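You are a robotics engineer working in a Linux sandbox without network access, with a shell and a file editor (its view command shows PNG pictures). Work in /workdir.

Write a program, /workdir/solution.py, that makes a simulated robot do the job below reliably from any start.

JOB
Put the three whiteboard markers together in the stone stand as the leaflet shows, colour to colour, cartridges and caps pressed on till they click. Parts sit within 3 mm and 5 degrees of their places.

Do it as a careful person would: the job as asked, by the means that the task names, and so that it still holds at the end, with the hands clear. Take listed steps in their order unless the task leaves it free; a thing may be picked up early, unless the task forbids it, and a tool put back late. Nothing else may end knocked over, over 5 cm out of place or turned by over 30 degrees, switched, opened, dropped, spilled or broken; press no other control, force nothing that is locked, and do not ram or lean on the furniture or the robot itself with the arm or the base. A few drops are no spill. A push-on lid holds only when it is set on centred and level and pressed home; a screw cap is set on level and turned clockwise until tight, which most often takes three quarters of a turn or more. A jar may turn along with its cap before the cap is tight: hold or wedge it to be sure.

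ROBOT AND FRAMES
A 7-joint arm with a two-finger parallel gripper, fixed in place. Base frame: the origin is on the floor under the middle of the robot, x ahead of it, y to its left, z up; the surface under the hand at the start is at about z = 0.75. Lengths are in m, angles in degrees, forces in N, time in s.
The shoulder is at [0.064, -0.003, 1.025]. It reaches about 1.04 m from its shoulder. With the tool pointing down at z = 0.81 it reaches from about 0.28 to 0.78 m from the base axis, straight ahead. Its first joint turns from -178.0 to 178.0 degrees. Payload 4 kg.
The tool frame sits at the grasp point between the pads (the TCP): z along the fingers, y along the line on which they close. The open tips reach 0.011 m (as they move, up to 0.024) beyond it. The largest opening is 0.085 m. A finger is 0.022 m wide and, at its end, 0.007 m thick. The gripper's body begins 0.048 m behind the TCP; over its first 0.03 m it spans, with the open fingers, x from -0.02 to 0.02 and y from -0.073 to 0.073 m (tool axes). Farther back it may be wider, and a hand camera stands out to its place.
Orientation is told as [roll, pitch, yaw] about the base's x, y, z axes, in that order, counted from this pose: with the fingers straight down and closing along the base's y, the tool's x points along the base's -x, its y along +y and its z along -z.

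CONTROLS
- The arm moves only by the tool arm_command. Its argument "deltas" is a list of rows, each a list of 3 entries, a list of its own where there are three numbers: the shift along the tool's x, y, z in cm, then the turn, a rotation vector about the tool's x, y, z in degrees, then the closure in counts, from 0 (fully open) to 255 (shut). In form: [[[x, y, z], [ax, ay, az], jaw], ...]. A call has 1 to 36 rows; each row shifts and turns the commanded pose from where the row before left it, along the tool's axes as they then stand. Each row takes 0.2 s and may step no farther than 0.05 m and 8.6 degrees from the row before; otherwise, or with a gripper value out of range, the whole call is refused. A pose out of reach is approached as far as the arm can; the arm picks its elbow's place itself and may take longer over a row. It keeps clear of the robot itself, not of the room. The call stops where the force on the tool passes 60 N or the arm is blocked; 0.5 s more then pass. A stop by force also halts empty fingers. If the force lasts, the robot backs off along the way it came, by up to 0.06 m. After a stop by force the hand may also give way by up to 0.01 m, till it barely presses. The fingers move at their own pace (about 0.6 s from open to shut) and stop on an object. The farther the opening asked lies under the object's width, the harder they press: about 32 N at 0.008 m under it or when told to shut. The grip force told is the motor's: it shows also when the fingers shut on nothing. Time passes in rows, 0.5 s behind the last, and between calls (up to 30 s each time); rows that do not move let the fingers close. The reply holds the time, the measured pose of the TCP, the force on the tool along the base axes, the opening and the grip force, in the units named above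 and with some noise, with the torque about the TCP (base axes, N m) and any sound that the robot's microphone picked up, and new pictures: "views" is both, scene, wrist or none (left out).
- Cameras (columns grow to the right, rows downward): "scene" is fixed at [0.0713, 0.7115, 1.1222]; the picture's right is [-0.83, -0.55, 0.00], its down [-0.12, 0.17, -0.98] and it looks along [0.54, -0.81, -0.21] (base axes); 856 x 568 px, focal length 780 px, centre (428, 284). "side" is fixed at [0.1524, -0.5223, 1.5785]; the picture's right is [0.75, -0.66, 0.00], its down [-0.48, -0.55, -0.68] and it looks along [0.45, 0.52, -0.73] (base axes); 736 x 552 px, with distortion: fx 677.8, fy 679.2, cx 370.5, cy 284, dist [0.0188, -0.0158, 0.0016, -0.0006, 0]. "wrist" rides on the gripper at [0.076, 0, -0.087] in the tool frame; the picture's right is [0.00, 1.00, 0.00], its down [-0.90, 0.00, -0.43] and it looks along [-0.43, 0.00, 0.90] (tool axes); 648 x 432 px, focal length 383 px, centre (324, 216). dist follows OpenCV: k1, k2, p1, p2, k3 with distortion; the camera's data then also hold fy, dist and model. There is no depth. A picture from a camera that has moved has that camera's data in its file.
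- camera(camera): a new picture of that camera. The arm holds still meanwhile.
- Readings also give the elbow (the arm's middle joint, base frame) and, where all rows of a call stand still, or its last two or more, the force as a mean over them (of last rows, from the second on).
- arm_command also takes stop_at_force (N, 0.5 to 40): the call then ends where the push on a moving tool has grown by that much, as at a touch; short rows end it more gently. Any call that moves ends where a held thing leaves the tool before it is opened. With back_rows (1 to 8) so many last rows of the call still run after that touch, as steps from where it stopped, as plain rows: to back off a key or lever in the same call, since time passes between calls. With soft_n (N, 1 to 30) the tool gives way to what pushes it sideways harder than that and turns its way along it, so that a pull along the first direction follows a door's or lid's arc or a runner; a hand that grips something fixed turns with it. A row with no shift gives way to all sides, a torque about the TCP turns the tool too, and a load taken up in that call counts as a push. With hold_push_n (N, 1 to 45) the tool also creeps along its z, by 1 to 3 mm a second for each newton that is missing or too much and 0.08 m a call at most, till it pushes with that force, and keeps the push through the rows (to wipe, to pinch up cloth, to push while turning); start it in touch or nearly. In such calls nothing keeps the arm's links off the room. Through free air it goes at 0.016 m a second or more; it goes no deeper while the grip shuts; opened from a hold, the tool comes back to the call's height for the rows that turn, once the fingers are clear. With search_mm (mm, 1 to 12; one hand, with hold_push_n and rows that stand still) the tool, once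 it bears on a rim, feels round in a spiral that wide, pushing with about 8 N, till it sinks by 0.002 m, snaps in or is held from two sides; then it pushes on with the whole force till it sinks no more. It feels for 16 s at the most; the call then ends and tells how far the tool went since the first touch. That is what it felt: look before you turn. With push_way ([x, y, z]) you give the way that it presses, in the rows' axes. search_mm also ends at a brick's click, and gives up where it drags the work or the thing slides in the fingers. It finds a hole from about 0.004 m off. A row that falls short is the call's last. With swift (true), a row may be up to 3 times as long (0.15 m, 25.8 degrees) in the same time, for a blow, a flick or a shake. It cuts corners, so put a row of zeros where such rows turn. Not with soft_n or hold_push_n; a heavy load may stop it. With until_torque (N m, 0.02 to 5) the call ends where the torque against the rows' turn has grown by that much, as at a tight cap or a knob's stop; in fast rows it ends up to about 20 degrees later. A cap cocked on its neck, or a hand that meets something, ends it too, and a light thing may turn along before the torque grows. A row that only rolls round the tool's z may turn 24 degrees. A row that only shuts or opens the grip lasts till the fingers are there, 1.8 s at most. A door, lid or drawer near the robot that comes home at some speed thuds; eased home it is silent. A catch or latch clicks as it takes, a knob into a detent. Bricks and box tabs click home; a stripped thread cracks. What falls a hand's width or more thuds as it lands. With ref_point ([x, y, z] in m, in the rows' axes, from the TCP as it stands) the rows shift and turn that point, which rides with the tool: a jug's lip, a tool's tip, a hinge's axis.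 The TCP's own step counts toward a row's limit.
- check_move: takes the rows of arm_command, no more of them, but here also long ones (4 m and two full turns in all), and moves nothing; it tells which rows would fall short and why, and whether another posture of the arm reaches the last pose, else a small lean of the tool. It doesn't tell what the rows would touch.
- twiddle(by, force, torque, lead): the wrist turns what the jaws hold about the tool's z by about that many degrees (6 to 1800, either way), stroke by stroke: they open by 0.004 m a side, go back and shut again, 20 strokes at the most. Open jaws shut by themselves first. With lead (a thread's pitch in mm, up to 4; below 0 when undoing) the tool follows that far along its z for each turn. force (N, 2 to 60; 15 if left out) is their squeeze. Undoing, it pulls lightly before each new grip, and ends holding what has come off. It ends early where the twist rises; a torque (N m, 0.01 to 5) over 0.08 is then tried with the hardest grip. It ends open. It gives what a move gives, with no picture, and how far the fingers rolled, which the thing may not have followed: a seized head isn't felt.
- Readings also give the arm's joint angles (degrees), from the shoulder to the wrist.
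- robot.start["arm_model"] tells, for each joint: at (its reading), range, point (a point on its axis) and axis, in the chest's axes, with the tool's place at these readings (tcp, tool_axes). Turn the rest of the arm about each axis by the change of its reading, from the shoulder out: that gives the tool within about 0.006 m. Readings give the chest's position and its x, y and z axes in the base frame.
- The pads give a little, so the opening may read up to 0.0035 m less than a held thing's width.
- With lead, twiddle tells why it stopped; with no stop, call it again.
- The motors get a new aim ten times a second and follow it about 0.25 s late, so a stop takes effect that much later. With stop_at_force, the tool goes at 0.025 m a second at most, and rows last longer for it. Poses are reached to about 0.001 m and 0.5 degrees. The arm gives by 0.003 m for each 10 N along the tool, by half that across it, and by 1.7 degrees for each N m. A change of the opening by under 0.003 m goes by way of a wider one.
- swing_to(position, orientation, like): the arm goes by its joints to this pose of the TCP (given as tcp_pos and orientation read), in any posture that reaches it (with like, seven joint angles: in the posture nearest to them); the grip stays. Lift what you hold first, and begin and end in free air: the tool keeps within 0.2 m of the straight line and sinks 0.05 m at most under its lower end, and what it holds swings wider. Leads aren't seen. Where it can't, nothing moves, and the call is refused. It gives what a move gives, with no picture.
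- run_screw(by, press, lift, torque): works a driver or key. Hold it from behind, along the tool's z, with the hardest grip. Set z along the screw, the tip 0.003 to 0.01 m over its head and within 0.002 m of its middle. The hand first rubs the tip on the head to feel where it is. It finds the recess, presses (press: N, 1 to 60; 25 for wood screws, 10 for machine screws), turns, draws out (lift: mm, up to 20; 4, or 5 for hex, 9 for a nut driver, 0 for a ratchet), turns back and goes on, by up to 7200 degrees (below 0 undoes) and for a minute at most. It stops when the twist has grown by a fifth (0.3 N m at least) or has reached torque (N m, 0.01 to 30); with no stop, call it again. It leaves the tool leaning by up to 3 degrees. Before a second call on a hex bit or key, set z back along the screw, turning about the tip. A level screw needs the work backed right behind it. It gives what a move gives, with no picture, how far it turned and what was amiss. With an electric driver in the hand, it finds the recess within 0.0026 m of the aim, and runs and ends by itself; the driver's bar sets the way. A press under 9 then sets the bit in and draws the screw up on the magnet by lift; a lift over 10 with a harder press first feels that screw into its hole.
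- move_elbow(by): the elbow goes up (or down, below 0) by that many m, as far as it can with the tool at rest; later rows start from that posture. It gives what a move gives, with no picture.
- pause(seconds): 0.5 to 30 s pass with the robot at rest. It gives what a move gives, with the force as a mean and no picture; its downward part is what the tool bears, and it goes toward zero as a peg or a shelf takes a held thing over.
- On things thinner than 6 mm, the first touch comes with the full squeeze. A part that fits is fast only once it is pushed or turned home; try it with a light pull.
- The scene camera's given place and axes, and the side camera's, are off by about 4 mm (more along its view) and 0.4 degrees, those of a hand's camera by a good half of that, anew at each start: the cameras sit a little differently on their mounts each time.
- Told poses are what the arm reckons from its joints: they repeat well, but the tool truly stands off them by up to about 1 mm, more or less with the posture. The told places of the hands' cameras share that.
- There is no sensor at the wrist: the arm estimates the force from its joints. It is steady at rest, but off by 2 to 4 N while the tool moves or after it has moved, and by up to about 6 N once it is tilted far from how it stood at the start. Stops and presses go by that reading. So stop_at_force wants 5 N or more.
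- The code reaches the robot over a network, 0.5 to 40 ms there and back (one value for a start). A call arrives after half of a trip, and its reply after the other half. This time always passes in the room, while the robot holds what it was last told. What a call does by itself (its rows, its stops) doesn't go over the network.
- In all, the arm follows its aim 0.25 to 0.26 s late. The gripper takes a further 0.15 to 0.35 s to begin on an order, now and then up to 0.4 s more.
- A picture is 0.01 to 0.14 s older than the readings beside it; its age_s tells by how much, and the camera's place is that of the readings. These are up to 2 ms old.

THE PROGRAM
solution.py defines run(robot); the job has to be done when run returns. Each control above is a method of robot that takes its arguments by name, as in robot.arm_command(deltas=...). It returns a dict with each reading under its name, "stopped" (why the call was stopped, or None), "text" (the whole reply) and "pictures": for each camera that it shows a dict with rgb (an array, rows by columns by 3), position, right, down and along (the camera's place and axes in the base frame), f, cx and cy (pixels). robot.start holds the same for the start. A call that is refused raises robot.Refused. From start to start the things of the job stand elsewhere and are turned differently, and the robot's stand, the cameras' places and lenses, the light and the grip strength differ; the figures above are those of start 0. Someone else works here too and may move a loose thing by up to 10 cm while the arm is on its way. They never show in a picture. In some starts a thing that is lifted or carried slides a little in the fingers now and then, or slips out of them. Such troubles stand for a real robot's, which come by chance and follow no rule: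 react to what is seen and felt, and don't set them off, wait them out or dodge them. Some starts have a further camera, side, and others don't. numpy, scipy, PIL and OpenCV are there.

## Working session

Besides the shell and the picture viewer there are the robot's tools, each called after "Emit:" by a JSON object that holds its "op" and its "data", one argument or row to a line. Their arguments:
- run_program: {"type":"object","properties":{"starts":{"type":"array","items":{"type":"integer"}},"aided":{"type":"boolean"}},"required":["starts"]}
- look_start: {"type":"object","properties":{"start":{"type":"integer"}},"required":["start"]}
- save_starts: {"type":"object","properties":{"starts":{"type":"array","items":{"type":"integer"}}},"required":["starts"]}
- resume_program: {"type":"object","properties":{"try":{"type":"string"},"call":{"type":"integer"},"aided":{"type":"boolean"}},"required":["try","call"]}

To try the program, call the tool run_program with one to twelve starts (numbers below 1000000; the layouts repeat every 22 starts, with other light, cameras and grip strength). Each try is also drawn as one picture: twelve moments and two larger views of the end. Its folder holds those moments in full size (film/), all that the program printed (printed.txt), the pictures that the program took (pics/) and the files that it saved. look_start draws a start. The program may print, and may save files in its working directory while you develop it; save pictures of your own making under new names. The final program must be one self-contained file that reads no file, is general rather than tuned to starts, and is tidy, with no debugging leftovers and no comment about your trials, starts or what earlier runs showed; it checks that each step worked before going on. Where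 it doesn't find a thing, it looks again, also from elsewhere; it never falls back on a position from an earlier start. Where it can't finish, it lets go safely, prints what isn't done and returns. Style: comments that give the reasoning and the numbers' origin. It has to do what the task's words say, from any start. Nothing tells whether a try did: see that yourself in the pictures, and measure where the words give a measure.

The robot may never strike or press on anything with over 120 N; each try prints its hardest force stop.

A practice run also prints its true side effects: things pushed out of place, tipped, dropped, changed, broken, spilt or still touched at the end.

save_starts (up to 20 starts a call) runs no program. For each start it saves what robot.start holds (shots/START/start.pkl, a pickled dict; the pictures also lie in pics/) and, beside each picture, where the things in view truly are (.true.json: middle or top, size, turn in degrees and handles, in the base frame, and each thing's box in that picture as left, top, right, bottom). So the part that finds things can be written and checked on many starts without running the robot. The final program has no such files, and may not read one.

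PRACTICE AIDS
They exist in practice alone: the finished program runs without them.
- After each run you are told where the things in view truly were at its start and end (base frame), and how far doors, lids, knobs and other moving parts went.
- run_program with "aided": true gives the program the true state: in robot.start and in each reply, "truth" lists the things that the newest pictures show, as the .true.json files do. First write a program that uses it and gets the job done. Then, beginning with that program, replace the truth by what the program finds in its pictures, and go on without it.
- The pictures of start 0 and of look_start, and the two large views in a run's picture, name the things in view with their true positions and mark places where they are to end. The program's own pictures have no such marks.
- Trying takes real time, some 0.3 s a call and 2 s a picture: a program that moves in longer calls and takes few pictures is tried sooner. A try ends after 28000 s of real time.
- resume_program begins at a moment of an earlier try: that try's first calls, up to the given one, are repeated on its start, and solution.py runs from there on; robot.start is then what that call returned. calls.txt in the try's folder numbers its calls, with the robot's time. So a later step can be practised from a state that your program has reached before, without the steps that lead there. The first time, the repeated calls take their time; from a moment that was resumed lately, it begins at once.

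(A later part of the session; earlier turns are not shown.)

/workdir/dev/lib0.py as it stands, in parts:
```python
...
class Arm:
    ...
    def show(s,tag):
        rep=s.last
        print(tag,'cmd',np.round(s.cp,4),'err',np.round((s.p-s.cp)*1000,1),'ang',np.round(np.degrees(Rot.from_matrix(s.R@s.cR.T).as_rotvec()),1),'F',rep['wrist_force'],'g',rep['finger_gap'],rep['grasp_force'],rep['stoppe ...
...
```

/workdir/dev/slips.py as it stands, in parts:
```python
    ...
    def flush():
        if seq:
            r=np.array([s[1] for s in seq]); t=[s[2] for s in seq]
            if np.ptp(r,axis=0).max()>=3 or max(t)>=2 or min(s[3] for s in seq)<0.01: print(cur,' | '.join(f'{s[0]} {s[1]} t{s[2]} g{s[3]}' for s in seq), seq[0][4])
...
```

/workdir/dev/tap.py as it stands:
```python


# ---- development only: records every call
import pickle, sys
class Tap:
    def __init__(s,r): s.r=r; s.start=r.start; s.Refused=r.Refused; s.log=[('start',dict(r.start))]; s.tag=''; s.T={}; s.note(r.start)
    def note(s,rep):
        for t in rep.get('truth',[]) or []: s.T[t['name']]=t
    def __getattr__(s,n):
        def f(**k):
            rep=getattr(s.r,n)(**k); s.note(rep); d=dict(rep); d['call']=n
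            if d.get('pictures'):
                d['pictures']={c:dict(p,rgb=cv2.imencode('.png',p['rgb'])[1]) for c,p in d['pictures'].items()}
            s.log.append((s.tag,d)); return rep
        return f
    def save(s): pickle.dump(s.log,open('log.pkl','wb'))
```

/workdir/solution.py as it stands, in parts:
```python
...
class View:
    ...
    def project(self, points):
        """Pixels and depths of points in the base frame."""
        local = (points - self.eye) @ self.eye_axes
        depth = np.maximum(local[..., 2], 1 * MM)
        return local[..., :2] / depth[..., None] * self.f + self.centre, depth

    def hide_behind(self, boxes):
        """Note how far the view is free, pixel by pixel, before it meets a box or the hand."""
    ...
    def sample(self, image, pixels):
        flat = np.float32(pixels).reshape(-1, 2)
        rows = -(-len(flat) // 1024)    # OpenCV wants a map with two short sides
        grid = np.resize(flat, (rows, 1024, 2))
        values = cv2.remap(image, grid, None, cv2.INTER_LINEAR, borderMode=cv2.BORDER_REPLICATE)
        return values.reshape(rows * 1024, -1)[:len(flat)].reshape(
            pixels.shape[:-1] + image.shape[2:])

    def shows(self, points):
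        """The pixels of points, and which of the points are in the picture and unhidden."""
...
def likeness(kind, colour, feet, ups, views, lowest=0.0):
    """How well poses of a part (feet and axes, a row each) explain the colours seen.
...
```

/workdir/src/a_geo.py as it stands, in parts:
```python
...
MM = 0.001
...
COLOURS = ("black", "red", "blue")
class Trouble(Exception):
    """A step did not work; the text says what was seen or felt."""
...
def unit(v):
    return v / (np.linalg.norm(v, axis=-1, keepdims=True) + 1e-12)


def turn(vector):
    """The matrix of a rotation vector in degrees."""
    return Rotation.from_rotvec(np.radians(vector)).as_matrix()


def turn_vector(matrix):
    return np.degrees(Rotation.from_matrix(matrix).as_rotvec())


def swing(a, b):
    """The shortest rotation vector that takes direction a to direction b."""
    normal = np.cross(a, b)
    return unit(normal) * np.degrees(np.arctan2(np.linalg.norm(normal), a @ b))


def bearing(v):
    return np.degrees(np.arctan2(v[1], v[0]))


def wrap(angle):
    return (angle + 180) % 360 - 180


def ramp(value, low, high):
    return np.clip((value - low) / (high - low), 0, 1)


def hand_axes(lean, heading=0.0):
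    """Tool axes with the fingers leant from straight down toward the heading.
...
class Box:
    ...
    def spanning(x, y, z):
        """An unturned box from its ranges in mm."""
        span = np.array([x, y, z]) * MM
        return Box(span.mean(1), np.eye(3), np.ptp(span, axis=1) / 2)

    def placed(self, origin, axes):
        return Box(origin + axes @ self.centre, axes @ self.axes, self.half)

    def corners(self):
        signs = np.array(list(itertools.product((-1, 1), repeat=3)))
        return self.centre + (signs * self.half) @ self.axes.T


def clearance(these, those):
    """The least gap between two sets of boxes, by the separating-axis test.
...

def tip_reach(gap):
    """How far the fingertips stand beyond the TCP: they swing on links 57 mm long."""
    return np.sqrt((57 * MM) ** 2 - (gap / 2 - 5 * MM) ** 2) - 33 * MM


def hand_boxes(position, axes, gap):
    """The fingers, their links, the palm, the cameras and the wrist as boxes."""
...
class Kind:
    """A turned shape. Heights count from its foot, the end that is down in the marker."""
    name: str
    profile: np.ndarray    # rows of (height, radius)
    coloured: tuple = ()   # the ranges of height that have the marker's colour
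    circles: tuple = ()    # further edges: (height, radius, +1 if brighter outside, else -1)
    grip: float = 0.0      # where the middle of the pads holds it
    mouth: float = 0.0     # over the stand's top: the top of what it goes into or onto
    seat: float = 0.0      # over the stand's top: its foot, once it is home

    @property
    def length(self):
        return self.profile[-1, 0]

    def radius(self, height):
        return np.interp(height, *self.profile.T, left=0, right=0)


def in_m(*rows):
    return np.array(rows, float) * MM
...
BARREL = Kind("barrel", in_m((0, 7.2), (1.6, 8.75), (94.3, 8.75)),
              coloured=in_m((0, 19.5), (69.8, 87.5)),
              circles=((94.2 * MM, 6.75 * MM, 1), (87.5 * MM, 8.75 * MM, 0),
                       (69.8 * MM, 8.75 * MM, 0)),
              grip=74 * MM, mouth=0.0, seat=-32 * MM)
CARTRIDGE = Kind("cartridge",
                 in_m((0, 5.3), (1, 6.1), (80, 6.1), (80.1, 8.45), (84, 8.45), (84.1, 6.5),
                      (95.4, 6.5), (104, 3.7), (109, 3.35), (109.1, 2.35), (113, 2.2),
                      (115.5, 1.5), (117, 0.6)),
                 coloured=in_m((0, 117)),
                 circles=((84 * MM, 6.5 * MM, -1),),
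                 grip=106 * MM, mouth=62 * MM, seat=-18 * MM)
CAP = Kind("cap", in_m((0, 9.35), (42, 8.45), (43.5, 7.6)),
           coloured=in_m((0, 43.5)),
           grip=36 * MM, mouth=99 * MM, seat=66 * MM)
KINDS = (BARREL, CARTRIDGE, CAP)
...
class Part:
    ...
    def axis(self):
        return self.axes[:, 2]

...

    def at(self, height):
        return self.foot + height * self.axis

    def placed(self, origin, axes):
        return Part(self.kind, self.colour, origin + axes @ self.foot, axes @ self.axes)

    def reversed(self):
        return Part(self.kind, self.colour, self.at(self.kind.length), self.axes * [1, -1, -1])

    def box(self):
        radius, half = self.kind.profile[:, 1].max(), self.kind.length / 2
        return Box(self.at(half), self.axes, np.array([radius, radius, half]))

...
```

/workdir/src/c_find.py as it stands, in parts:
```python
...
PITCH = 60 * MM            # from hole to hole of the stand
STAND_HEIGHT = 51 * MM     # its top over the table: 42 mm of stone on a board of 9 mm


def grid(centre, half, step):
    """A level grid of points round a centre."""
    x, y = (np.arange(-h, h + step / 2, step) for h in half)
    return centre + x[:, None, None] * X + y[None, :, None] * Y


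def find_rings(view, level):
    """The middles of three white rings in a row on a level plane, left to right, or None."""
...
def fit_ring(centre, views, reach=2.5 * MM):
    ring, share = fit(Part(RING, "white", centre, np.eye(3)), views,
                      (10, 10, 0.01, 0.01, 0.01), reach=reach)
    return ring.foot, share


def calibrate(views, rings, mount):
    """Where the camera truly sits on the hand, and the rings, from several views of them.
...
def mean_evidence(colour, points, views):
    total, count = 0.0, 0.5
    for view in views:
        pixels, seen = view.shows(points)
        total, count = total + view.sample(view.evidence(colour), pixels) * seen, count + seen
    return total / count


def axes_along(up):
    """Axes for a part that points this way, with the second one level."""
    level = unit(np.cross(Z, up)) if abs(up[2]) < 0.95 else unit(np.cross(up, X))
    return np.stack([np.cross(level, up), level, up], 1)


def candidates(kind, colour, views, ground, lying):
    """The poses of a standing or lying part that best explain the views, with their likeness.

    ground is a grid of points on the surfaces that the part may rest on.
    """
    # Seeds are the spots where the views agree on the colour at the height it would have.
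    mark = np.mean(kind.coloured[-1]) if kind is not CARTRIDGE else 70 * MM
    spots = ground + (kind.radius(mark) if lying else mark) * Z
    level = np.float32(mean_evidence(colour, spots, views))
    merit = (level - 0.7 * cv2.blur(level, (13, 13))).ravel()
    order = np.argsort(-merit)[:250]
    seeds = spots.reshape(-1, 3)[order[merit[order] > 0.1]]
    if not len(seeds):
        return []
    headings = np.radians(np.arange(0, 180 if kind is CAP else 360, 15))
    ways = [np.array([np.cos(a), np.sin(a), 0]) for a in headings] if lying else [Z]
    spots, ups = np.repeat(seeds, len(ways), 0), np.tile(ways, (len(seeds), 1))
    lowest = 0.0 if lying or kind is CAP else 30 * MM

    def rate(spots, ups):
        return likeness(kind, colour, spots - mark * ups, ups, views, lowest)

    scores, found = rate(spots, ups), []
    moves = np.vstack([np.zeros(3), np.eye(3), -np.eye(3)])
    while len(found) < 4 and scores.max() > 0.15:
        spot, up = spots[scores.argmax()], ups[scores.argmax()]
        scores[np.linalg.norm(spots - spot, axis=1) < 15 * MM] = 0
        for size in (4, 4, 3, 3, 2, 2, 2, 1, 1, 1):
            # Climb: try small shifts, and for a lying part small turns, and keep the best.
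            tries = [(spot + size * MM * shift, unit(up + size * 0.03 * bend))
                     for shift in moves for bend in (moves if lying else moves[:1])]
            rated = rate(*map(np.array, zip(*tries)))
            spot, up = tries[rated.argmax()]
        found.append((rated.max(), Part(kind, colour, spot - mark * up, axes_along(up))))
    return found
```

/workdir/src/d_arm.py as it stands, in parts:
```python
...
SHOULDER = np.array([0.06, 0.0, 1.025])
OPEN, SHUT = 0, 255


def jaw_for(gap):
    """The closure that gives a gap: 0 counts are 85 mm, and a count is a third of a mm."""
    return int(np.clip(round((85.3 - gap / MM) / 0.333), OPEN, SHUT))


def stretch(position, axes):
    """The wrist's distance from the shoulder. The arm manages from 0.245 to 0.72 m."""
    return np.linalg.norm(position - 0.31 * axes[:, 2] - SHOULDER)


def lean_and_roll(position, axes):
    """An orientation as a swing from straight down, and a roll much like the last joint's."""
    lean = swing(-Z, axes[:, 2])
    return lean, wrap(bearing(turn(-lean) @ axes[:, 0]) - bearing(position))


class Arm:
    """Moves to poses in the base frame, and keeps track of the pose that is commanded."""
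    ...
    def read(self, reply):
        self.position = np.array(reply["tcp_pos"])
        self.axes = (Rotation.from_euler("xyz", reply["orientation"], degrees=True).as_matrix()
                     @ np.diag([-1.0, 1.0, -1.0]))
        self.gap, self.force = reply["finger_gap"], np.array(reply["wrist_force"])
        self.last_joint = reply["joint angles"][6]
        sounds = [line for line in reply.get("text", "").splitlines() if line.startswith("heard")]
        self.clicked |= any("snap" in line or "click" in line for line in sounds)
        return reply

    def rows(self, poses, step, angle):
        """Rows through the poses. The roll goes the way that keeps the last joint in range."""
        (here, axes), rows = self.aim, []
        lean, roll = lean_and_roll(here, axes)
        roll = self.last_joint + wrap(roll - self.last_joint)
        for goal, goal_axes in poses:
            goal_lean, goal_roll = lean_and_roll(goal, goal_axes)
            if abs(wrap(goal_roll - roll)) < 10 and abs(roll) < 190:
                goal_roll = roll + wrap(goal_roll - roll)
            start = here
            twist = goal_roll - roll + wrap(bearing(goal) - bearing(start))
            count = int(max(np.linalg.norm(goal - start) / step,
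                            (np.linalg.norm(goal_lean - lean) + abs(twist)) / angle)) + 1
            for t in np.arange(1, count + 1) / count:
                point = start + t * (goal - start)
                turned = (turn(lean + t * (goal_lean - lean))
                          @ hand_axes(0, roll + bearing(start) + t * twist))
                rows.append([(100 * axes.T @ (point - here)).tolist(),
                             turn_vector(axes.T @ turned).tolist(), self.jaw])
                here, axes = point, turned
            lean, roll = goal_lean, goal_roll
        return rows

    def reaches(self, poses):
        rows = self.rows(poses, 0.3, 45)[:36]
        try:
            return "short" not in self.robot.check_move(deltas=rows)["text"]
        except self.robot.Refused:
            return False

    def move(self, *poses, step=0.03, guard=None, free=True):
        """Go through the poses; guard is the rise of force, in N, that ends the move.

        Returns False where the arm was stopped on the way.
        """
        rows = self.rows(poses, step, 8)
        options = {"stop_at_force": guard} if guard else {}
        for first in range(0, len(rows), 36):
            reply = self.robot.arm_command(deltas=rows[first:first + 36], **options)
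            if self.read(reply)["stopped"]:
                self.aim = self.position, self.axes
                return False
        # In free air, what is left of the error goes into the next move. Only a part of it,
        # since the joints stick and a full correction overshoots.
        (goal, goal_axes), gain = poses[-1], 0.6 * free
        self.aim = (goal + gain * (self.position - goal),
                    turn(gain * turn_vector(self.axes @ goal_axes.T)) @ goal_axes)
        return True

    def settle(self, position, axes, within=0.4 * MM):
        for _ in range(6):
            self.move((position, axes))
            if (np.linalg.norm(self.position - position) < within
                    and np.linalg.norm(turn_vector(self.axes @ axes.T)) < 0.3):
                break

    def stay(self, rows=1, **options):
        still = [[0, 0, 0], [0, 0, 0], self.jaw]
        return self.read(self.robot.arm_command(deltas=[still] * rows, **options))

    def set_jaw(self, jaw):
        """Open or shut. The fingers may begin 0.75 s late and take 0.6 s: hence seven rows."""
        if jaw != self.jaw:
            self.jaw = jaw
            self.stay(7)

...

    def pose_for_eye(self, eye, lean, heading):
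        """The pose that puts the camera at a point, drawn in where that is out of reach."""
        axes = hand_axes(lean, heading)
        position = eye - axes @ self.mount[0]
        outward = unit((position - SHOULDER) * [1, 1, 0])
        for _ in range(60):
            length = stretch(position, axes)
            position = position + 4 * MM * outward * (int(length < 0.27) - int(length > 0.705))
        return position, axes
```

View /workdir/pics/a.png

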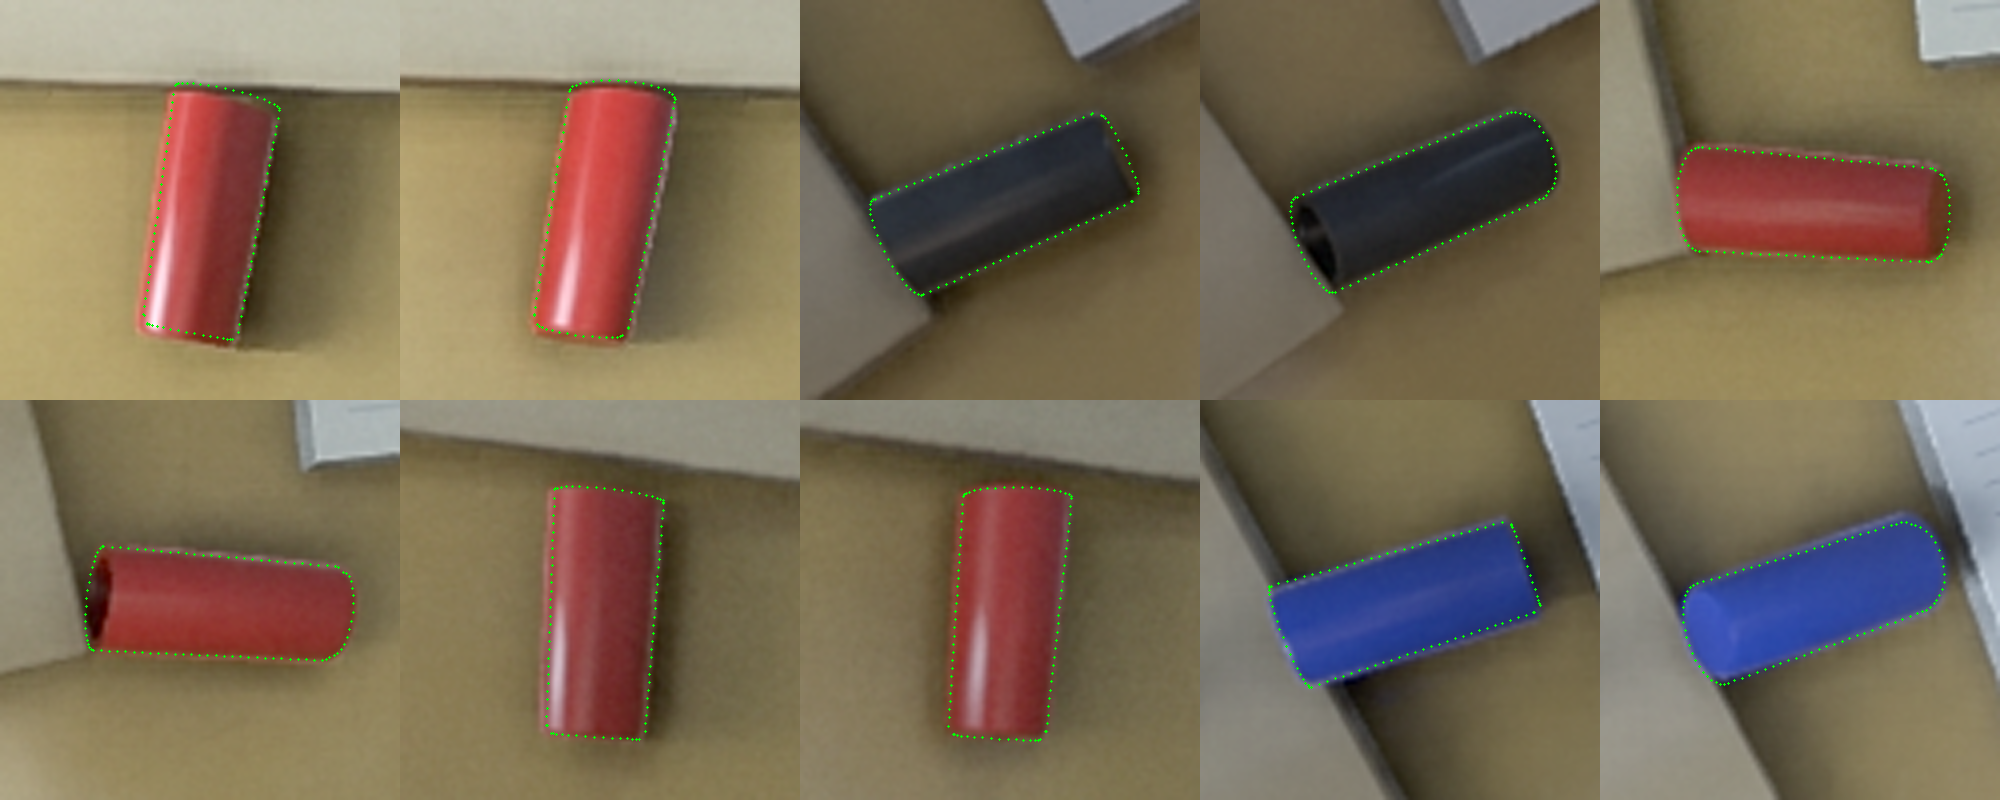

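```bash
cd /workdir
python3 - <<'E'
s=open('src/a_geo.py').read()
s=s.replace("    grip: float = 0.0      # where the middle of the pads holds it\n","    hold: float = 0.0      # how far down it the pads reach\n    width: float = 0.0     # the gap that the fingers tell when they hold it there\n")
s=s.replace("grip=74 * MM,","hold=53 * MM, width=17.6 * MM,").replace("grip=106 * MM,","hold=85 * MM, width=13.6 * MM,").replace("grip=36 * MM,","hold=14 * MM, width=18 * MM,")
s=s.replace('''    def at(self, height):''','''    @property
    def key(self):
        return self.kind, self.colour

    @property
    def middle(self):
        return self.at(self.kind.length / 2)

    def at(self, height):''')
s=s.replace('''        radius, half = self.kind.profile[:, 1].max(), self.kind.length / 2
        return Box(self.at(half), self.axes, np.array([radius, radius, half]))''','''        radius = self.kind.profile[:, 1].max()
        return Box(self.middle, self.axes, np.array([radius, radius, self.kind.length / 2]))''')
s=s.replace('''    def reversed(self):''','''    def seen_from(self, origin, axes):
        return self.placed(-axes.T @ origin, axes.T)

    def reversed(self):''')
s=s.replace('''def tip_reach(gap):''','''def heights(boxes):
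    return np.array([box.corners()[:, 2] for box in boxes])


def tip_reach(gap):''')
open('src/a_geo.py','w').write(s)

s=open('src/c_find.py').read()
s=s.replace("order = np.argsort(-merit)[:250]","order = np.argsort(-merit)[:500 if lying else 3000]")
s=s.replace("while len(found) < 4 and scores.max() > 0.15:","while len(found) < 6 and scores.max() > 0.2:")
s=s.replace("np.arange(0, 180 if kind is CAP else 360, 15))","np.arange(0, 180, 15) if kind is CAP else np.arange(0, 360, 12))")
s=s.replace('''    """The poses of a standing or lying part that best explain the views, with their likeness.
''','''    """The poses of a standing or lying part that best explain the colours in the views.
''')
s=s.replace('''        found.append((rated.max(), Part(kind, colour, spot - mark * up, axes_along(up))))
    return found
''','''        found.append((rated.max(), Part(kind, colour, spot - mark * up, axes_along(up))))
    return [part for score, part in found if score > 0.3]
''')
s+='''

def judge(part, views):
    """Fit a part to the views. Returns it with a merit: its likeness times its edges' share.

    The merit is above 0.33 for a true part, and under 0.22 for a shadow or a printed picture.
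    """
    kind, lying = part.kind, part.tilt > UPRIGHT
    spread = (4, 4, 4, 8, 8) if lying else (4, 4, 4, 1, 1)
    part, share = fit(part, views, spread, kind.length / 2, 4 * MM)
    lowest = 0.0 if lying or kind is CAP else 30 * MM
    return part, share * likeness(kind, part.colour, part.foot[None], part.axis[None], views,
                                  lowest)[0]


def mouth_first(cap, views):
    """The cap with its foot at its open end, and how sure that is (above 0.3 is sure).

    A cap tapers too little for its outline to tell. But its mouth is a dark hole, a quarter
    as bright as its side, while the closed end is more than half as bright.
    """
    vote = 0.0
    for sign, end in ((1, cap), (-1, cap.reversed())):
        total, count = 0.0, 0.3
        for view in views:
            sight = unit(view.eye - end.foot)
            front = unit(sight - (sight @ end.axis) * end.axis)
            side = np.cross(front, end.axis)
            face = [end.foot + (a * front + b * side) * MM for a in (0, 2) for b in (-2, 0, 2)]
            flank = [end.at(h * MM) + 9 * MM * unit(front + b * side)
                     for h in (8, 16) for b in (-0.6, 0, 0.6)]
            pixels, seen = view.shows(np.array([face, flank]))
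            dark, light = np.median(view.sample(view.rgb, pixels).max(-1), axis=1) + 3
            weight = ramp(-sight @ end.axis, 0.25, 0.55) * seen.all()
            total, count = total + weight * np.log(0.5 * light / dark), count + weight
        vote += sign * total / count
    return (cap if vote > 0 else cap.reversed()), abs(vote)
'''
s=s.replace("STAND_HEIGHT = 51 * MM     # its top over the table: 42 mm of stone on a board of 9 mm\n","STAND_HEIGHT = 51 * MM     # its top over the table: 42 mm of stone on a board of 9 mm\nUPRIGHT = 15               # a part that tilts more counts as lying\nMERIT = 0.27               # what a sighting must have to count; see judge()\n")
open('src/c_find.py','w').write(s)

s=open('src/d_arm.py').read()
s=s.replace('''def lean_and_roll''','''def within_reach(position, axes):
    """The pose, shifted level to or from the shoulder where the arm could not take it."""
    outward = unit((position - SHOULDER) * [1, 1, 0])
    for _ in range(60):
        length = stretch(position, axes)
        position = position + 4 * MM * outward * (int(length < 0.27) - int(length > 0.708))
    return position, axes


def lean_and_roll''')
s=s[:s.index("    def pose_for_eye")].rstrip()+'''

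    def is_wound_up(self):
        """The arm picks its elbow's place itself, and may wind its spare joints up by and by."""
        return abs(self.joints[2]) > 50 or abs(self.joints[4]) > 100

    def unwind(self):
        """Take the plain posture, elbow up. The tool swings wide meanwhile: do it high up."""
        angles = Rotation.from_matrix(self.axes @ TOOL_DOWN).as_euler("xyz", degrees=True)
        plain = [-float(bearing(self.position)), 15, 0, 90, 0, 50, 0]
        try:
            self.read(self.robot.swing_to(position=self.position.tolist(),
                                          orientation=angles.tolist(), like=plain))
        except self.robot.Refused:
            return
        self.aim = self.position, self.axes
'''
s=s.replace("OPEN, SHUT = 0, 255\n","TOOL_DOWN = np.diag([-1.0, 1.0, -1.0])    # the tool's axes when its orientation reads zero\nOPEN, SHUT = 0, 255\n")
s=s.replace("                     @ np.diag([-1.0, 1.0, -1.0]))","                     @ TOOL_DOWN)")
s=s.replace('self.last_joint = reply["joint angles"][6]','self.joints = reply["joint angles"]')
s=s.replace("roll = self.last_joint + wrap(roll - self.last_joint)","roll = self.joints[6] + wrap(roll - self.joints[6])")
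s=s.replace('''            if self.read(reply)["stopped"]:
                self.aim = self.position, self.axes
                return False
''','''            if self.read(reply)["stopped"] or "out of reach" in reply["text"]:
                self.aim = self.position, self.axes
                if reply["stopped"]:
                    return False
                raise Trouble("the arm fell short of a pose")
''')
open('src/d_arm.py','w').write(s)
E
cat > src/e_job.py <<'E'


# ---------------------------------------------------------------- the bench

TABLE = 0.75
HOME = np.array([0.55, 0.0, 1.10]), hand_axes(25)
# What stands round the stand, in mm from the table under its middle; x points away from
# the robot. The barrels' rack is on the left and the cartridges' on the right.
TABLE_TOP = Box.spanning((-600, 600), (-900, 900), (-50, 0))
BOARD = Box.spanning((-145, 145), (-320, 320), (-10, 9))
STAND = Box.spanning((-37, 37), (-100, 100), (0, 51))
RACKS = {BARREL: Box.spanning((-45, 5), (132, 298), (0, 37)),
         CARTRIDGE: Box.spanning((17, 63), (-295, -135), (0, 37))}
PEGS = [Box.spanning((-74, -62), (y - 6, y + 6), (0, 22)) for y in (-160, -215, -270)]
LEAFLET = Box.spanning((-3, 20), (-205, 225), (0, 305)).placed(155 * MM * X, turn(28 * Y))


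class Bench:
    """What is known of the things on the table, and the looking that keeps it up to date."""

    def __init__(self, arm):
        self.arm = arm
        self.rings = {}        # colour: the middle of its hole, in the stand's top
        self.stand = None      # origin and axes
        self.board = None      # origin and axes
        self.parts = {}        # (kind, colour): where it was last seen or put
        self.held = None       # the part in the fingers, in the tool frame
        self.grey = np.zeros(3)

    # -- what is where

    def floors(self):
        return [box.placed(*self.board) for box in (TABLE_TOP, BOARD)]

    def blocks(self):
        return [box.placed(*self.board) for box in RACKS.values()] + [STAND.placed(*self.stand)]

    def obstacles(self, *but):
        if self.board is None:
            return []
        return (self.blocks() + [box.placed(*self.board) for box in PEGS + [LEAFLET]]
                + [part.box() for key, part in self.parts.items() if key not in but])

    def ceiling(self):
        """The height above which the way is free: 15 mm over the tallest part."""
        if not self.parts:
            return TABLE + 0.18
        return max(heights([p.box() for p in self.parts.values()]).max(), TABLE + 0.126) + 15 * MM

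    def seat(self, kind, colour):
        """A part as it stands when it is home."""
        return Part(kind, colour, self.rings[colour] + kind.seat * Z, np.eye(3))

    def ground(self, centre, half, boxes):
        """A grid of points on the highest of the boxes under each."""
        points = grid(centre * [1, 1, 0], half, 4 * MM)
        for box in boxes:
            over = (np.abs((points - box.centre) @ box.axes)[..., :2] < box.half[:2]).all(-1)
            points[over, 2] = np.maximum(points[over, 2], box.centre[2] + box.half[2])
        return points

    # -- getting about

    def solids(self, position, axes):
        """The hand at a pose, with what it holds."""
        boxes = hand_boxes(position, axes, self.arm.gap)
        return boxes + ([self.held.placed(position, axes).box()] if self.held else [])

    def go(self, *poses, **options):
        arrived = self.arm.move(*poses, **options)
        self.check_grip()
        if not arrived:
            raise Trouble("the arm was stopped on its way")

    def check_grip(self):
        if self.held and self.arm.gap < 6 * MM:
            part, self.held = self.held.placed(self.arm.position, self.arm.axes), None
            raise Trouble(f"the {part} slipped out of the fingers")

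    def route(self, start, goal):
        """The poses that lead up, across under the ceiling's height, and down to the goal."""
        turning = turn_vector(goal[1] @ start[1].T)
        hang = min(heights(self.solids(np.zeros(3), turn(t * turning) @ start[1])).min()
                   for t in np.linspace(0, 1, 5))
        level = self.ceiling() - hang
        return [within_reach(position + (level - position[2]) * Z, axes)
                for position, axes in (start, goal) if position[2] < level - 2 * MM] + [goal]

    def travel(self, position, axes):
        self.go(*self.route(self.arm.aim, (position, axes)))

    def go_home(self):
        self.travel(*HOME)
        if self.arm.is_wound_up():
            self.arm.unwind()

    # -- looking

    def look(self):
        view = self.arm.look()
        self.check_grip()
        view.grey = self.grey
        return view

    def look_from(self, eye, axes):
        if self.arm.is_wound_up():
            self.go_home()
        position = eye - axes @ self.arm.mount[0]
        position[2] += max(0, self.ceiling() - heights(self.solids(position, axes)).min())
        self.travel(*within_reach(position, axes))
        return self.look()

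    def look_at(self, target, offset):
        """A view of a point from an offset, or from as near to that as the arm can get."""
        options = []
        for share, swivel in itertools.product((1, 0.7, 0.4, 0), (0, 30, -30, 60, -60, 90, -90)):
            eye, heading = target + offset * [share, share, 1], bearing(target) + swivel
            ahead, aside, down = turn(-heading * Z) @ (target - eye) * [1, 1, -1]
            for rise in (10, 2, 18):
                # The target shows this many degrees over the picture's middle, clear of the
                # fingers. The picture reaches 40 degrees to either side.
                axes = hand_axes(25 - rise + np.degrees(np.arctan2(ahead, down)), heading)
                position = eye - axes @ self.arm.mount[0]
                wrist = position - 0.31 * axes[:, 2]
                # With the wrist nearer than 0.3 m to the base's axis, the arm winds itself up.
                faults = (abs(aside) > 0.58 * np.hypot(ahead, down), np.hypot(*wrist[:2]) < 0.3,
                          stretch(position, axes) > 0.705,
                          clearance(self.solids(position, axes),
                                    [LEAFLET.placed(*self.board)]) < 20 * MM)
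                cost = 100 * sum(faults) + 10 * (1 - share) + abs(swivel) / 45 + (rise != 10) / 4
                options.append((cost, eye, axes))
        return self.look_from(*min(options, key=lambda option: option[0])[1:])

    def screen(self, views, *but):
        """Tell the views what hides things, but for the parts that are looked for."""
        boxes = self.obstacles(*but) + self.floors()[1:]
        return [view.hide_behind(boxes) for view in views]

    # -- the stand

    def spot_stand(self):
        """Look for the rings from above, and from other places if they do not show."""
        for x, y in ((0.58, 0), (0.6, 0.25), (0.6, -0.25), (0.72, 0), (0.5, 0.45), (0.5, -0.45)):
            view = self.look_from(np.array([x, y, 1.21]), hand_axes(25, bearing((x, y)) / 2))
            rings = find_rings(view, TABLE + STAND_HEIGHT)
            if rings:
                return view, rings
        raise Trouble("the stand is nowhere to be seen")

    def set_stand(self, rings):
        left, middle, right = rings
        self.stand = middle - STAND_HEIGHT * Z, turn((bearing(left - right) - 90) * Z)
        return [middle + k * PITCH * self.stand[1][:, 1] for k in (1, 0, -1)]

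    def measure_stand(self):
        """Find the stand, calibrate the camera on it, and read the colour of each hole."""
        view, rings = self.spot_stand()
        views = [view]
        for distance, lean, roll in ((0.27, 25, 0), (0.27, 25, 70), (0.17, 25, 70), (0.17, 25, -70),
                                     (0.27, 25, -70), (0.18, 38, 0), (0.17, 12, 0)):
            axes = hand_axes(lean, bearing(rings[1])) @ turn(roll * Z)
            self.travel(*within_reach(rings[1] - distance * axes[:, 2], axes))
            views.append(self.look())
        self.arm.mount, rings = calibrate(views, rings, self.arm.mount)
        rings = self.set_stand(rings)
        self.board = self.stand
        stone = np.array([ring + self.stand[1] @ [x, y, 0] for ring in rings
                          for x in (-28 * MM, 28 * MM) for y in (-20 * MM, 0, 20 * MM)])
        self.grey = view.grey = np.log(np.median(view.sample(view.rgb, view.project(stone)[0]), 0)
                                       + 8)
        circle = np.array([turn(angle * Z) @ X for angle in range(0, 360, 30)]) * 14 * MM
        match = {(colour, k): mean_evidence(colour, ring + circle, [view]).mean()
                 for colour in COLOURS[1:] for k, ring in enumerate(rings)}
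        order = max(itertools.permutations(range(3)),
                    key=lambda ks: match["red", ks[1]] + match["blue", ks[2]])
        if min(match["red", order[1]], match["blue", order[2]]) < 0.3:
            raise Trouble("the colours of the stand's rings do not show")
        self.rings = {COLOURS[order.index(k)]: ring for k, ring in enumerate(rings)}

    def stand_shows_in(self, view):
        """Whether the rings are where they were: the view must match one at least."""
        view.hide_behind([part.box() for part in self.parts.values()])
        fits = [(ring, *fit_ring(ring, [view])) for ring in self.rings.values()]
        shifts = [np.linalg.norm(new - old) for old, new, share in fits if share > 0.5]
        return bool(shifts) and min(shifts) < 1.5 * MM

    def follow_stand(self):
        """Find the stand anew, and take along what is known to be in it."""
        old, (view, rings) = self.stand, self.spot_stand()
        inside = [part for part in self.parts.values() if self.in_stand(part)]
        near = self.look_at(rings[1], 0.27 * Z)
        level = next(iter(self.rings.values()))[2]
        rings = [fit_ring(np.r_[ring[:2], level], [view, near], 4 * MM)[0] for ring in rings]
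        self.rings = dict(zip(self.rings, self.set_stand(rings)))
        for part in inside:
            self.parts[part.key] = part.seen_from(*old).placed(*self.stand)

    def in_stand(self, part):
        """Whether a part stands in line with its own hole, and no higher than the mouth."""
        offset = part.foot - self.rings[part.colour]
        return (part.tilt < UPRIGHT and np.hypot(*offset[:2]) < 7 * MM
                and part.kind.seat - 4 * MM < offset[2] < part.kind.mouth - 4 * MM)

    # -- the parts

    def search(self, kind, colour, views, centre, half):
        """The best sighting of a part, standing or lying, in a region; or None."""
        views, found = self.screen(views, (kind, colour)), []
        for lying in (False, True):
            # Barrels and cartridges stand in the racks' holes, not on top of them.
            boxes = self.floors() + (self.blocks() if lying or kind is CAP else [])
            guesses = candidates(kind, colour, views, self.ground(centre, half, boxes), lying)
            if not lying:
                guesses += [Part(kind, colour, self.seat(kind, c).foot, np.eye(3)) for c in COLOURS]
            found += [judge(guess, views) for guess in guesses]
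            part, merit = max(found, key=lambda sighting: sighting[1])
            if merit > 0.5:
                break
        return part if merit > MERIT else None

    def survey(self, wanted, wide=False):
        """Look the table over in two rows of views, and note the wanted parts that show."""
        self.arm.jaw = OPEN
        origin, axes = self.board
        # The near row looks back toward the robot, so that the wrist keeps away from the base.
        rows = ((-0.17, 0), (0.04, 33)) if wide else ((-0.10, 5), (-0.03, 28))
        across = (0.42, 0.2, 0, -0.2, -0.35, -0.5) if wide else (0.28, 0.1, -0.08, -0.26, -0.42)
        views = []
        for (x, lean), order in zip(rows, (1, -1)):
            for y in across[::order]:
                eye = origin + axes @ [x, y, 0.38 if wide else 0.35]
                views.append(self.look_from(eye, hand_axes(lean, bearing(eye) / 2)))
        centre, half = origin - 0.06 * X, (0.34, 0.58) if wide else (0.25, 0.5)
        for key in wanted:
            self.parts.pop(key, None)
        for key in wanted:
            part = self.search(*key, views, centre, half)
            if part:
                self.parts[key] = part

    def take_stock(self):
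        """Find all parts. Cartridges first: they are the plainest, and hide the others."""
        self.survey([(kind, colour) for kind in (CARTRIDGE, BARREL, CAP) for colour in COLOURS])
        racked = [self.parts.get((kind, colour)) for kind in RACKS for colour in COLOURS]
        if all(part and part.tilt < UPRIGHT and not self.in_stand(part) for part in racked):
            # The racks belong to the board, on which the stand is only set down.
            seen = np.array([part.foot for part in racked]).reshape(2, 3, 3).mean(1)
            drawn = np.array([box.centre for box in RACKS.values()])
            axes = turn((bearing(seen[0] - seen[1]) - bearing(drawn[0] - drawn[1])) * Z)
            origin = seen.mean(0) - axes @ drawn.mean(0)
            self.board = np.r_[origin[:2], self.stand[0][2]], axes

    def inspect(self, part):
        """Measure a part in two near views. Returns it as it is now, or None if it is gone."""
        lying = part.tilt > UPRIGHT
        height = self.ceiling() + 0.135 - part.middle[2]
        if lying:    # from beyond either end, to see into a cap's mouth
            spread = 0.75 * height * unit(part.axis * [1, 1, 0])
        else:
            spread = 0.5 * height * unit(np.cross(Z, part.middle))
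        spread *= np.sign(spread @ (self.arm.position - part.middle) + 1e-9)
        views = self.screen([self.look_at(part.middle, height * Z + s * spread) for s in (1, -1)],
                            part.key)
        seen, merit = judge(part, views)
        if merit < MERIT:
            return None
        if lying and part.kind is CAP:
            seen, sureness = mouth_first(seen, views)
            if sureness < 0.3:
                views += [self.look_at(part.middle, height * Z + turn(angle * Z) @ spread)
                          for angle in (35, -35, 145, -145)]
                seen = mouth_first(seen, self.screen(views, part.key))[0]
            seen = judge(seen, views)[0]
        return seen

    def find(self, kind, colour):
        """Where a part is now: look where it was, then over the table, then farther out."""
        key = kind, colour
        for wide in (False, True, None):
            part = self.parts.get(key) and self.inspect(self.parts[key])
            if part:
                self.parts[key] = part
                return part
            if wide is not None:
                self.survey([key], wide)
        raise Trouble(f"the {colour} {kind.name} is nowhere to be seen")
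E
cat > src/f_job.py <<'E'


# ---------------------------------------------------------------- the job

OPENING = 30 * MM      # 6 mm to spare on either side of a part, and little room needed
TOUCH = 6              # N; the force reading is off by up to 4 N while the arm moves
FIRM = 25              # N; the hardest press, about three times what a click takes


def upright_pose(held, foot, heading):
    """The pose of the tool that stands the held part up with its foot at a point."""
    axes = hand_axes(np.degrees(np.arctan2(held.axis[0], -held.axis[2])), heading)
    axes = turn(swing(axes @ held.axis, Z)) @ axes
    return foot - axes @ held.foot, axes


def gripped(part, position, axes):
    """A part in the tool frame, once the pads have brought it into the plane between them."""
    part = part.seen_from(position, axes)
    up = unit(part.axis * [1, 0, 1])
    return Part(part.kind, part.colour, part.foot * [1, 0, 1],
                np.stack([np.cross(Y, up), Y, up], 1))


class Job:
    def __init__(self, robot):
        self.arm = Arm(robot)
        self.bench = Bench(self.arm)
        self.done = set()
        self.taken_from = None     # the pose of the tool where it gripped what it holds

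    # -- planning

    def room(self, pose, *but):
        """The least gap between the opened hand at a pose and what stands near."""
        return clearance(hand_boxes(*pose, OPENING), self.bench.obstacles(*but))

    def placings(self, held):
        """Headings from which the hand can put a held part in place, the best first."""
        seat = self.bench.seat(*held.key).foot
        over = seat + (held.kind.mouth - held.kind.seat + 10 * MM) * Z
        own = [(kind, held.colour) for kind in KINDS]
        options = []
        for swivel in range(-165, 166, 15):
            # Square to the row of holes, the neighbours are least in the way.
            heading = bearing(self.bench.stand[1][:, 0]) + swivel
            poses = [upright_pose(held, foot, heading) for foot in (over, seat)]
            if all(0.255 < stretch(*pose) < 0.712 for pose in poses):
                room = self.room(poses[1], *own)
                roll = lean_and_roll(*poses[1])[1]
                if room > 2 * MM and abs(roll) < 165:
                    options.append((abs(roll) / 45 + 3 * ramp(room, 8 * MM, 2 * MM), heading, poses))
        return sorted(options, key=lambda option: option[0])

    def grasps(self, part):
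        """Poses of the tool that grip a part and touch nothing else, each with a cost."""
        floors, reach = self.bench.floors(), tip_reach(part.kind.width)
        if part.tilt < UPRIGHT:
            # At a lean of 10 the camera sees the most of a held part; more lean reaches farther.
            frame, lifts = turn(swing(Z, part.axis)), (0, 7, 14) if part.kind is CAP else (0,)
            ways = [(lean, bearing(part.foot) + swivel, abs(lean - 10) / 12 + abs(swivel) / 40)
                    for lean in (0, 10, 18, 25, 33) for swivel in range(-150, 151, 15)]
        else:
            # The more the hand comes from the part's top end, the less it must lean at the
            # stand. It is best with the camera at that end, since that will be uppermost.
            frame, lifts = axes_along(part.axis), (0, 6) if part.kind is CAP else (0,)
            ways = [(sign * (part.tilt - slant), 90 - 90 * sign, abs(slant - 25) / 15 + 1 - sign)
                    for slant in (-15, 0, 12, 25, 35, 45) for sign in (1, -1)]
        for (lean, heading, cost), lift in itertools.product(ways, lifts):
            axes = frame @ hand_axes(lean, heading)
            cos, sin = np.abs([np.cos(np.radians(lean)), np.sin(np.radians(lean))])
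            # The part's axis crosses the pads in their middle, 19 mm from the tips, or nearer
            # to the tips where the table leaves no room. The pads are 22 mm wide.
            for depth in np.arange(19, 0, -1) * MM:
                point = part.at(part.kind.hold + lift * MM + depth * cos + 11 * MM * sin)
                position = point - (reach - depth) * axes[:, 2]
                if clearance(hand_boxes(position, axes, part.kind.width), floors) > 1 * MM:
                    break
            else:
                continue
            if all(0.25 < stretch(position + rise * Z, axes) < 0.712 for rise in (0, 0.04)):
                room = self.room((position, axes), part.key)
                if room > 1.5 * MM:
                    yield cost + lift / 5 + 3 * ramp(room, 8 * MM, 1.5 * MM), position, axes

    def plan(self, part):
        """The best grip for which the arm can go all the way to the part's place."""
        bench, checks = self.bench, 0
        for _, position, axes in sorted(self.grasps(part), key=lambda grasp: grasp[0]):
            way_in = bench.route(self.arm.aim, (position, axes))
            for _, _, poses in self.placings(gripped(part, position, axes))[:4]:
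                if self.arm.reaches(way_in + bench.route((position, axes), poses[0]) + poses[1:]):
                    return position, axes
                checks += 1
            if checks > 60:
                break
        raise Trouble(f"the hand cannot get at the {part}")

    # -- picking up

    def pick(self, part):
        arm, bench = self.arm, self.bench
        position, axes = self.plan(part)
        arm.jaw = jaw_for(OPENING)
        tips = heights(hand_boxes(position, axes, OPENING)).min()
        hover = (heights([part.box()]).max() + 8 * MM - tips) * Z
        bench.travel(position + hover, axes)
        # A last look from over the part, in case it was moved while the arm was on its way.
        upright = part.tilt < UPRIGHT
        part = Part(*part.key, part.foot, axes_along(part.axis))
        seen, share = fit(part, bench.screen([bench.look()], part.key),
                          (2, 2, 0.1, 0.1, 0.1) if upright else (0.1, 2, 2, 3, 0.1),
                          part.kind.hold)
        shift = seen.at(part.kind.hold) - part.at(part.kind.hold)
        if share < 0.35 or np.linalg.norm(shift) > 3 * MM:
            raise Trouble(f"the {part} is not where it was a moment ago")
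        position = position + shift
        arm.settle(position + hover, axes, 0.6 * MM)
        for _ in range(2):
            arrived = arm.move((position, axes), step=4 * MM, guard=TOUCH)
            if not arrived and arm.position[2] > position[2] + 3 * MM:
                raise Trouble(f"the fingers met something on the way down to the {part}")
            if arrived:
                arm.settle(position, axes, 0.6 * MM)
            self.taken_from = arm.position, arm.axes
            arm.set_jaw(SHUT)
            if abs(arm.gap - part.kind.width) < 2 * MM:
                bench.held = gripped(seen, *self.taken_from)
                del bench.parts[part.key]
                # Straight up and slowly, till a racked part is out of its 28 mm deep hole.
                return bench.go((arm.aim[0] + 40 * MM * Z, arm.aim[1]), step=8 * MM, free=False)
            # Too wide a gap on a cartridge is its collar: the neck is a little higher.
            gap, position = arm.gap, position + 2 * MM * seen.axis
            arm.set_jaw(jaw_for(OPENING))
            if gap < part.kind.width:
                break
        raise Trouble(f"the fingers closed to {gap / MM:.0f} mm, which is not the {part}'s width")

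    def check_held(self, view):
        """Measure how the part sits in the fingers; it may have slid or turned."""
        bench = self.bench
        view.hide_behind(bench.obstacles())
        part, pivot = bench.held.placed(view.position, view.axes), bench.held.kind.hold + 10 * MM
        spread = (1, 0.4, 3, 0.4, 2)
        best, share = fit(part, [view], spread, pivot, 1.5 * MM)
        if share < 0.5:
            for slide, tilt in itertools.product((0, -6, -12, 6), (0, -6, 6, -14, 14)):
                axes = turn(tilt * part.axes[:, 1]) @ part.axes
                foot = part.at(pivot) + (slide * MM - pivot) * axes[:, 2]
                other, better = fit(Part(*part.key, foot, axes), [view], spread, pivot, 1.5 * MM)
                if better > share + 0.1:
                    best, share = other, better
        bench.held = best.seen_from(view.position, view.axes)

    # -- putting in

    def sight_mouth(self, heading):
        """Look at the place, with the part in hand. Returns the middle of what it must meet."""
        bench, (kind, colour) = self.bench, self.bench.held.key
        lean = np.degrees(np.arctan2(bench.held.axis[0], -bench.held.axis[2]))
        if not 0 <= lean + 3 <= 40:
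            lean, heading = 25, bearing(bench.rings[colour])
        for _ in range(2):
            # From nearly straight above, a wrong height does not make for a wrong place.
            mouth = bench.rings[colour] + kind.mouth * Z
            axes = hand_axes(lean, heading)
            view = bench.look_from(mouth + 0.12 * Z - 15 * MM * unit(axes[:, 0] * [1, 1, 0]), axes)
            if bench.stand_shows_in(view):
                break
            bench.follow_stand()
        self.check_held(view)
        if kind is BARREL:
            return bench.rings[colour]
        base = bench.parts[KINDS[KINDS.index(kind) - 1], colour]
        base, share = fit(base, bench.screen([view], base.key), (2, 2, 0.1, 0.5, 0.5),
                          0.8 * base.kind.length)
        if share < 0.3 or not bench.in_stand(base):
            self.done.discard(base.key)
            raise Trouble(f"the {base} is no longer in its place")
        return base.at(base.kind.length)

    def insert(self):
        arm, bench = self.arm, self.bench
        kind, colour = bench.held.key
        for _, heading, poses in self.placings(bench.held):
            if arm.reaches(bench.route(arm.aim, poses[0]) + poses[1:]):
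                break
        else:
            raise Trouble(f"the hand cannot take the {bench.held} to its place")
        mouth = self.sight_mouth(heading)
        bench.travel(*upright_pose(bench.held, mouth + 8 * MM * Z, heading))
        self.check_held(bench.look())
        # Should it land on the rim, try again a little to each side.
        sides = [np.zeros(3)] + [radius * MM * turn(angle * Z) @ X for radius in (1.5, 3)
                                 for angle in (0, 180, 90, 270, 45, 225, 135, 315)]
        for side in sides:
            arm.settle(*upright_pose(bench.held, mouth + side + 4 * MM * Z, heading))
            entered = arm.move(upright_pose(bench.held, mouth + side - 9 * MM * Z, heading),
                               step=1.5 * MM, guard=TOUCH - 1, free=False)
            bench.check_grip()
            if entered:
                break
            bench.go((arm.position + 6 * MM * Z, arm.axes), step=5 * MM)
            self.check_held(bench.look())
        else:
            raise Trouble(f"the {bench.held} does not go in")
        # The barrel has play in its hole: lead the marker to the hole's middle on the way down.
        seat = bench.seat(kind, colour)
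        arm.clicked = False
        arm.move(upright_pose(bench.held, seat.foot + 12 * MM * Z + side / 2, heading),
                 upright_pose(bench.held, seat.foot - 8 * MM * Z + side / 2, heading),
                 step=3 * MM, guard=TOUCH, free=False)
        if kind is not BARREL:
            self.press()
        bench.held, bench.parts[seat.key] = None, seat
        arm.set_jaw(jaw_for(OPENING))

    def press(self):
        """Push down till it clicks, then ease off. The arm gives 1 mm for each 1.4 N."""
        arm = self.arm
        arm.stay(2)
        (position, axes), slack = arm.aim, arm.force[2]
        for depth in np.arange(4, 25, 3) * MM:
            if arm.clicked or arm.force[2] - slack > FIRM:
                break
            arm.move((position - depth * Z, axes), step=2 * MM, free=False)
        if arm.aim[0][2] < position[2]:
            arm.move((np.r_[position[:2], arm.position[2] + 1 * MM], axes), step=4 * MM, free=False)

    def let_go(self):
        """Put a held part back where it came from, and draw the opened hand up."""
        arm, bench = self.arm, self.bench
        if bench.held:
            position, axes = self.taken_from
            try:
                bench.travel(position + 50 * MM * Z, axes)
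                arm.move((position, axes), step=3 * MM, guard=TOUCH)
                bench.parts[bench.held.key] = bench.held.placed(arm.position, arm.axes)
            finally:
                bench.held = None
        arm.set_jaw(jaw_for(OPENING))

    # -- the steps

    def install(self, kind, colour):
        """Take one part a step on. Returns whether it is seen to be home."""
        bench = self.bench
        part = bench.find(kind, colour)
        if bench.in_stand(part):
            proud = part.foot[2] - bench.seat(kind, colour).foot[2]
            if proud < 2 * MM:
                return True
        self.pick(part)
        self.insert()
        return False

    def work(self):
        bench = self.bench
        bench.go_home()
        bench.measure_stand()
        bench.take_stock()
        steps = [(kind, colour) for kind in KINDS for colour in COLOURS]
        tries = dict.fromkeys(steps, 6)
        while True:
            ready = [(kind, colour) for kind, colour in steps
                     if (kind, colour) not in self.done and tries[kind, colour]
                     and all((k, colour) in self.done for k in KINDS[:KINDS.index(kind)])]
            if not ready:
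                break
            tries[ready[0]] -= 1
            try:
                if self.install(*ready[0]):
                    self.done.add(ready[0])
            except Trouble as trouble:
                print(f"Trying again: {trouble}.")
                self.let_go()
        bench.go_home()


def run(robot):
    job = Job(robot)
    job.work()
    missing = [f"{c} {k.name}" for k in KINDS for c in COLOURS if (k, c) not in job.done]
    print("Not in place: " + ", ".join(missing) if missing else "All three markers are together.")
E
cat > dev/dbg.py <<'E'

_run=run
NAME={'barrel':'marker barrel','cartridge':'ink cartridge','cap':'ribbed cap'}
def _wrap(cls,name,after=None,before=None):
    f=getattr(cls,name)
    def g(self,*a,**k):
        old=TAP.tag; TAP.tag=name if name not in ('move','press') else old
        if before: before(self,*a,**k)
        try: r=f(self,*a,**k)
        finally: TAP.tag=old
        if after: after(self,r,*a,**k)
        return r
    setattr(cls,name,g)
def _n(): return '[%d]'%(len(TAP.log)-1)
def _err(p):
    t=TAP.T.get(p.colour+' '+NAME[p.kind.name])
    return '' if not t else 'err%s tilt%.1f/%d'%(np.round((p.middle-t['centre'])*1000,1),p.tilt,t['tilt'])
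def run(robot):
    global TAP,judge,mouth_first,fit
    out=sys.stdout; sys.stdout=open('out.txt','w'); np.set_printoptions(precision=1,suppress=True,linewidth=170)
    TAP=Tap(robot); LAST={}
    j0,m0,f0=judge,mouth_first,fit
    def judge(p,v): r=j0(p,v); LAST['m']=r[1]; return r
    def fit(*a,**k): r=f0(*a,**k); LAST['s']=r[1]; return r
    def mouth_first(p,v): r=m0(p,v); print('  mouth sure %.2f bearing %.0f'%(r[1],bearing(r[0].axis))); return r
    _wrap(Bench,'measure_stand',lambda s,r:print(_n(),'mount',s.arm.mount[0]*1000,{c:np.round(v*1000,1).tolist() for c,v in s.rings.items()}))
    _wrap(Bench,'survey',lambda s,r,w,wide=False:print(_n(),'survey',wide,[(k[1],k[0].name[:3],_err(s.parts[k]) if k in s.parts else 'MISSING') for k in w if k not in s.parts or len(w)<9]))
    _wrap(Bench,'inspect',lambda s,r,p:print(_n(),'inspect',p,'merit %.2f'%LAST['m'],r and _err(r),r and s.in_stand(r) and (r.foot-s.seat(*r.key).foot)*1000))
    _wrap(Bench,'follow_stand',lambda s,r:print(_n(),'FOLLOW STAND',s.rings))
    _wrap(Arm,'unwind',lambda s,r:print(_n(),'unwind ->',s.joints),lambda s:print('  joints',s.joints))
    _wrap(Job,'plan',lambda s,r,p:print(_n(),' plan lean %.0f roll %.0f room %.1f'%(np.linalg.norm(lean_and_roll(*r)[0]),lean_and_roll(*r)[1],s.room(r,p.key)*1000)))
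    _wrap(Job,'pick',lambda s,r,p:print(_n(),' picked share %.2f gap %.1f'%(LAST['s'],s.arm.gap*1000)))
    def hb(s,v): LAST['h']=s.bench.held
    def ha(s,r,v):
        p=s.bench.held.placed(v.position,v.axes); o=LAST['h'].placed(v.position,v.axes)
        print(_n(),' held share %.2f dfoot'%LAST['s'],(p.foot-o.foot)*1000,'dtilt',swing(o.axis,p.axis)[:2],_err(p)); TAP.log[-1][1]['held']=(p.kind.name,p.colour,o.foot,o.axes,p.foot,p.axes); TAP.log[-1][1]['mount']=s.arm.mount
    _wrap(Job,'check_held',ha,hb)
    _wrap(Job,'sight_mouth',lambda s,r,h:print(_n(),' mouth heading %.0f share %.2f'%(h,LAST['s']),(r-s.bench.rings[s.bench.held.colour])*1000))
    def ma(s,r,*p,**k):
        if not r or not k.get('free',True) and k.get('step')!=8*MM: print(_n(),'   move',r,'short',(s.position-p[-1][0])*1000,'F',s.force,'click' if s.clicked else '',(TAP.log[-1][1]['stopped'] or '')[:50] if 'as much as was asked' not in (TAP.log[-1][1]['stopped'] or '') else '')
    _wrap(Arm,'move',ma)
    _wrap(Job,'press',lambda s,r:print(_n(),' pressed, click',s.arm.clicked))
    _wrap(Job,'insert')
    HOOK()
    try: _run(TAP)
    except Exception:
        import traceback; traceback.print_exc(file=sys.stdout); out.write('CRASH\n')
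    finally:
        TAP.save(); sys.stdout.flush(); out.write(''.join(l for l in open('out.txt') if l.startswith(('Try','Not','All')))[-600:]); sys.stdout=out
def HOOK(): pass
E
cat > build.sh <<'E'
#!/bin/sh
# build.sh: clean program; build.sh d [hook]: with recording and logging
cd /workdir
if [ "$1" = d ]; then cat src/[a-z]_*.py dev/tap.py dev/dbg.py $2 > solution.py; else cat src/[a-z]_*.py > solution.py; fi
python3 -c "import ast;ast.parse(open('solution.py').read())"
E
chmod +x build.sh; ./build.sh d; wc -l src/*
```

```text
  220 src/a_geo.py
  236 src/b_vis.py
  168 src/c_find.py
  144 src/d_arm.py
  286 src/e_job.py
  284 src/f_job.py
 1338 total
```

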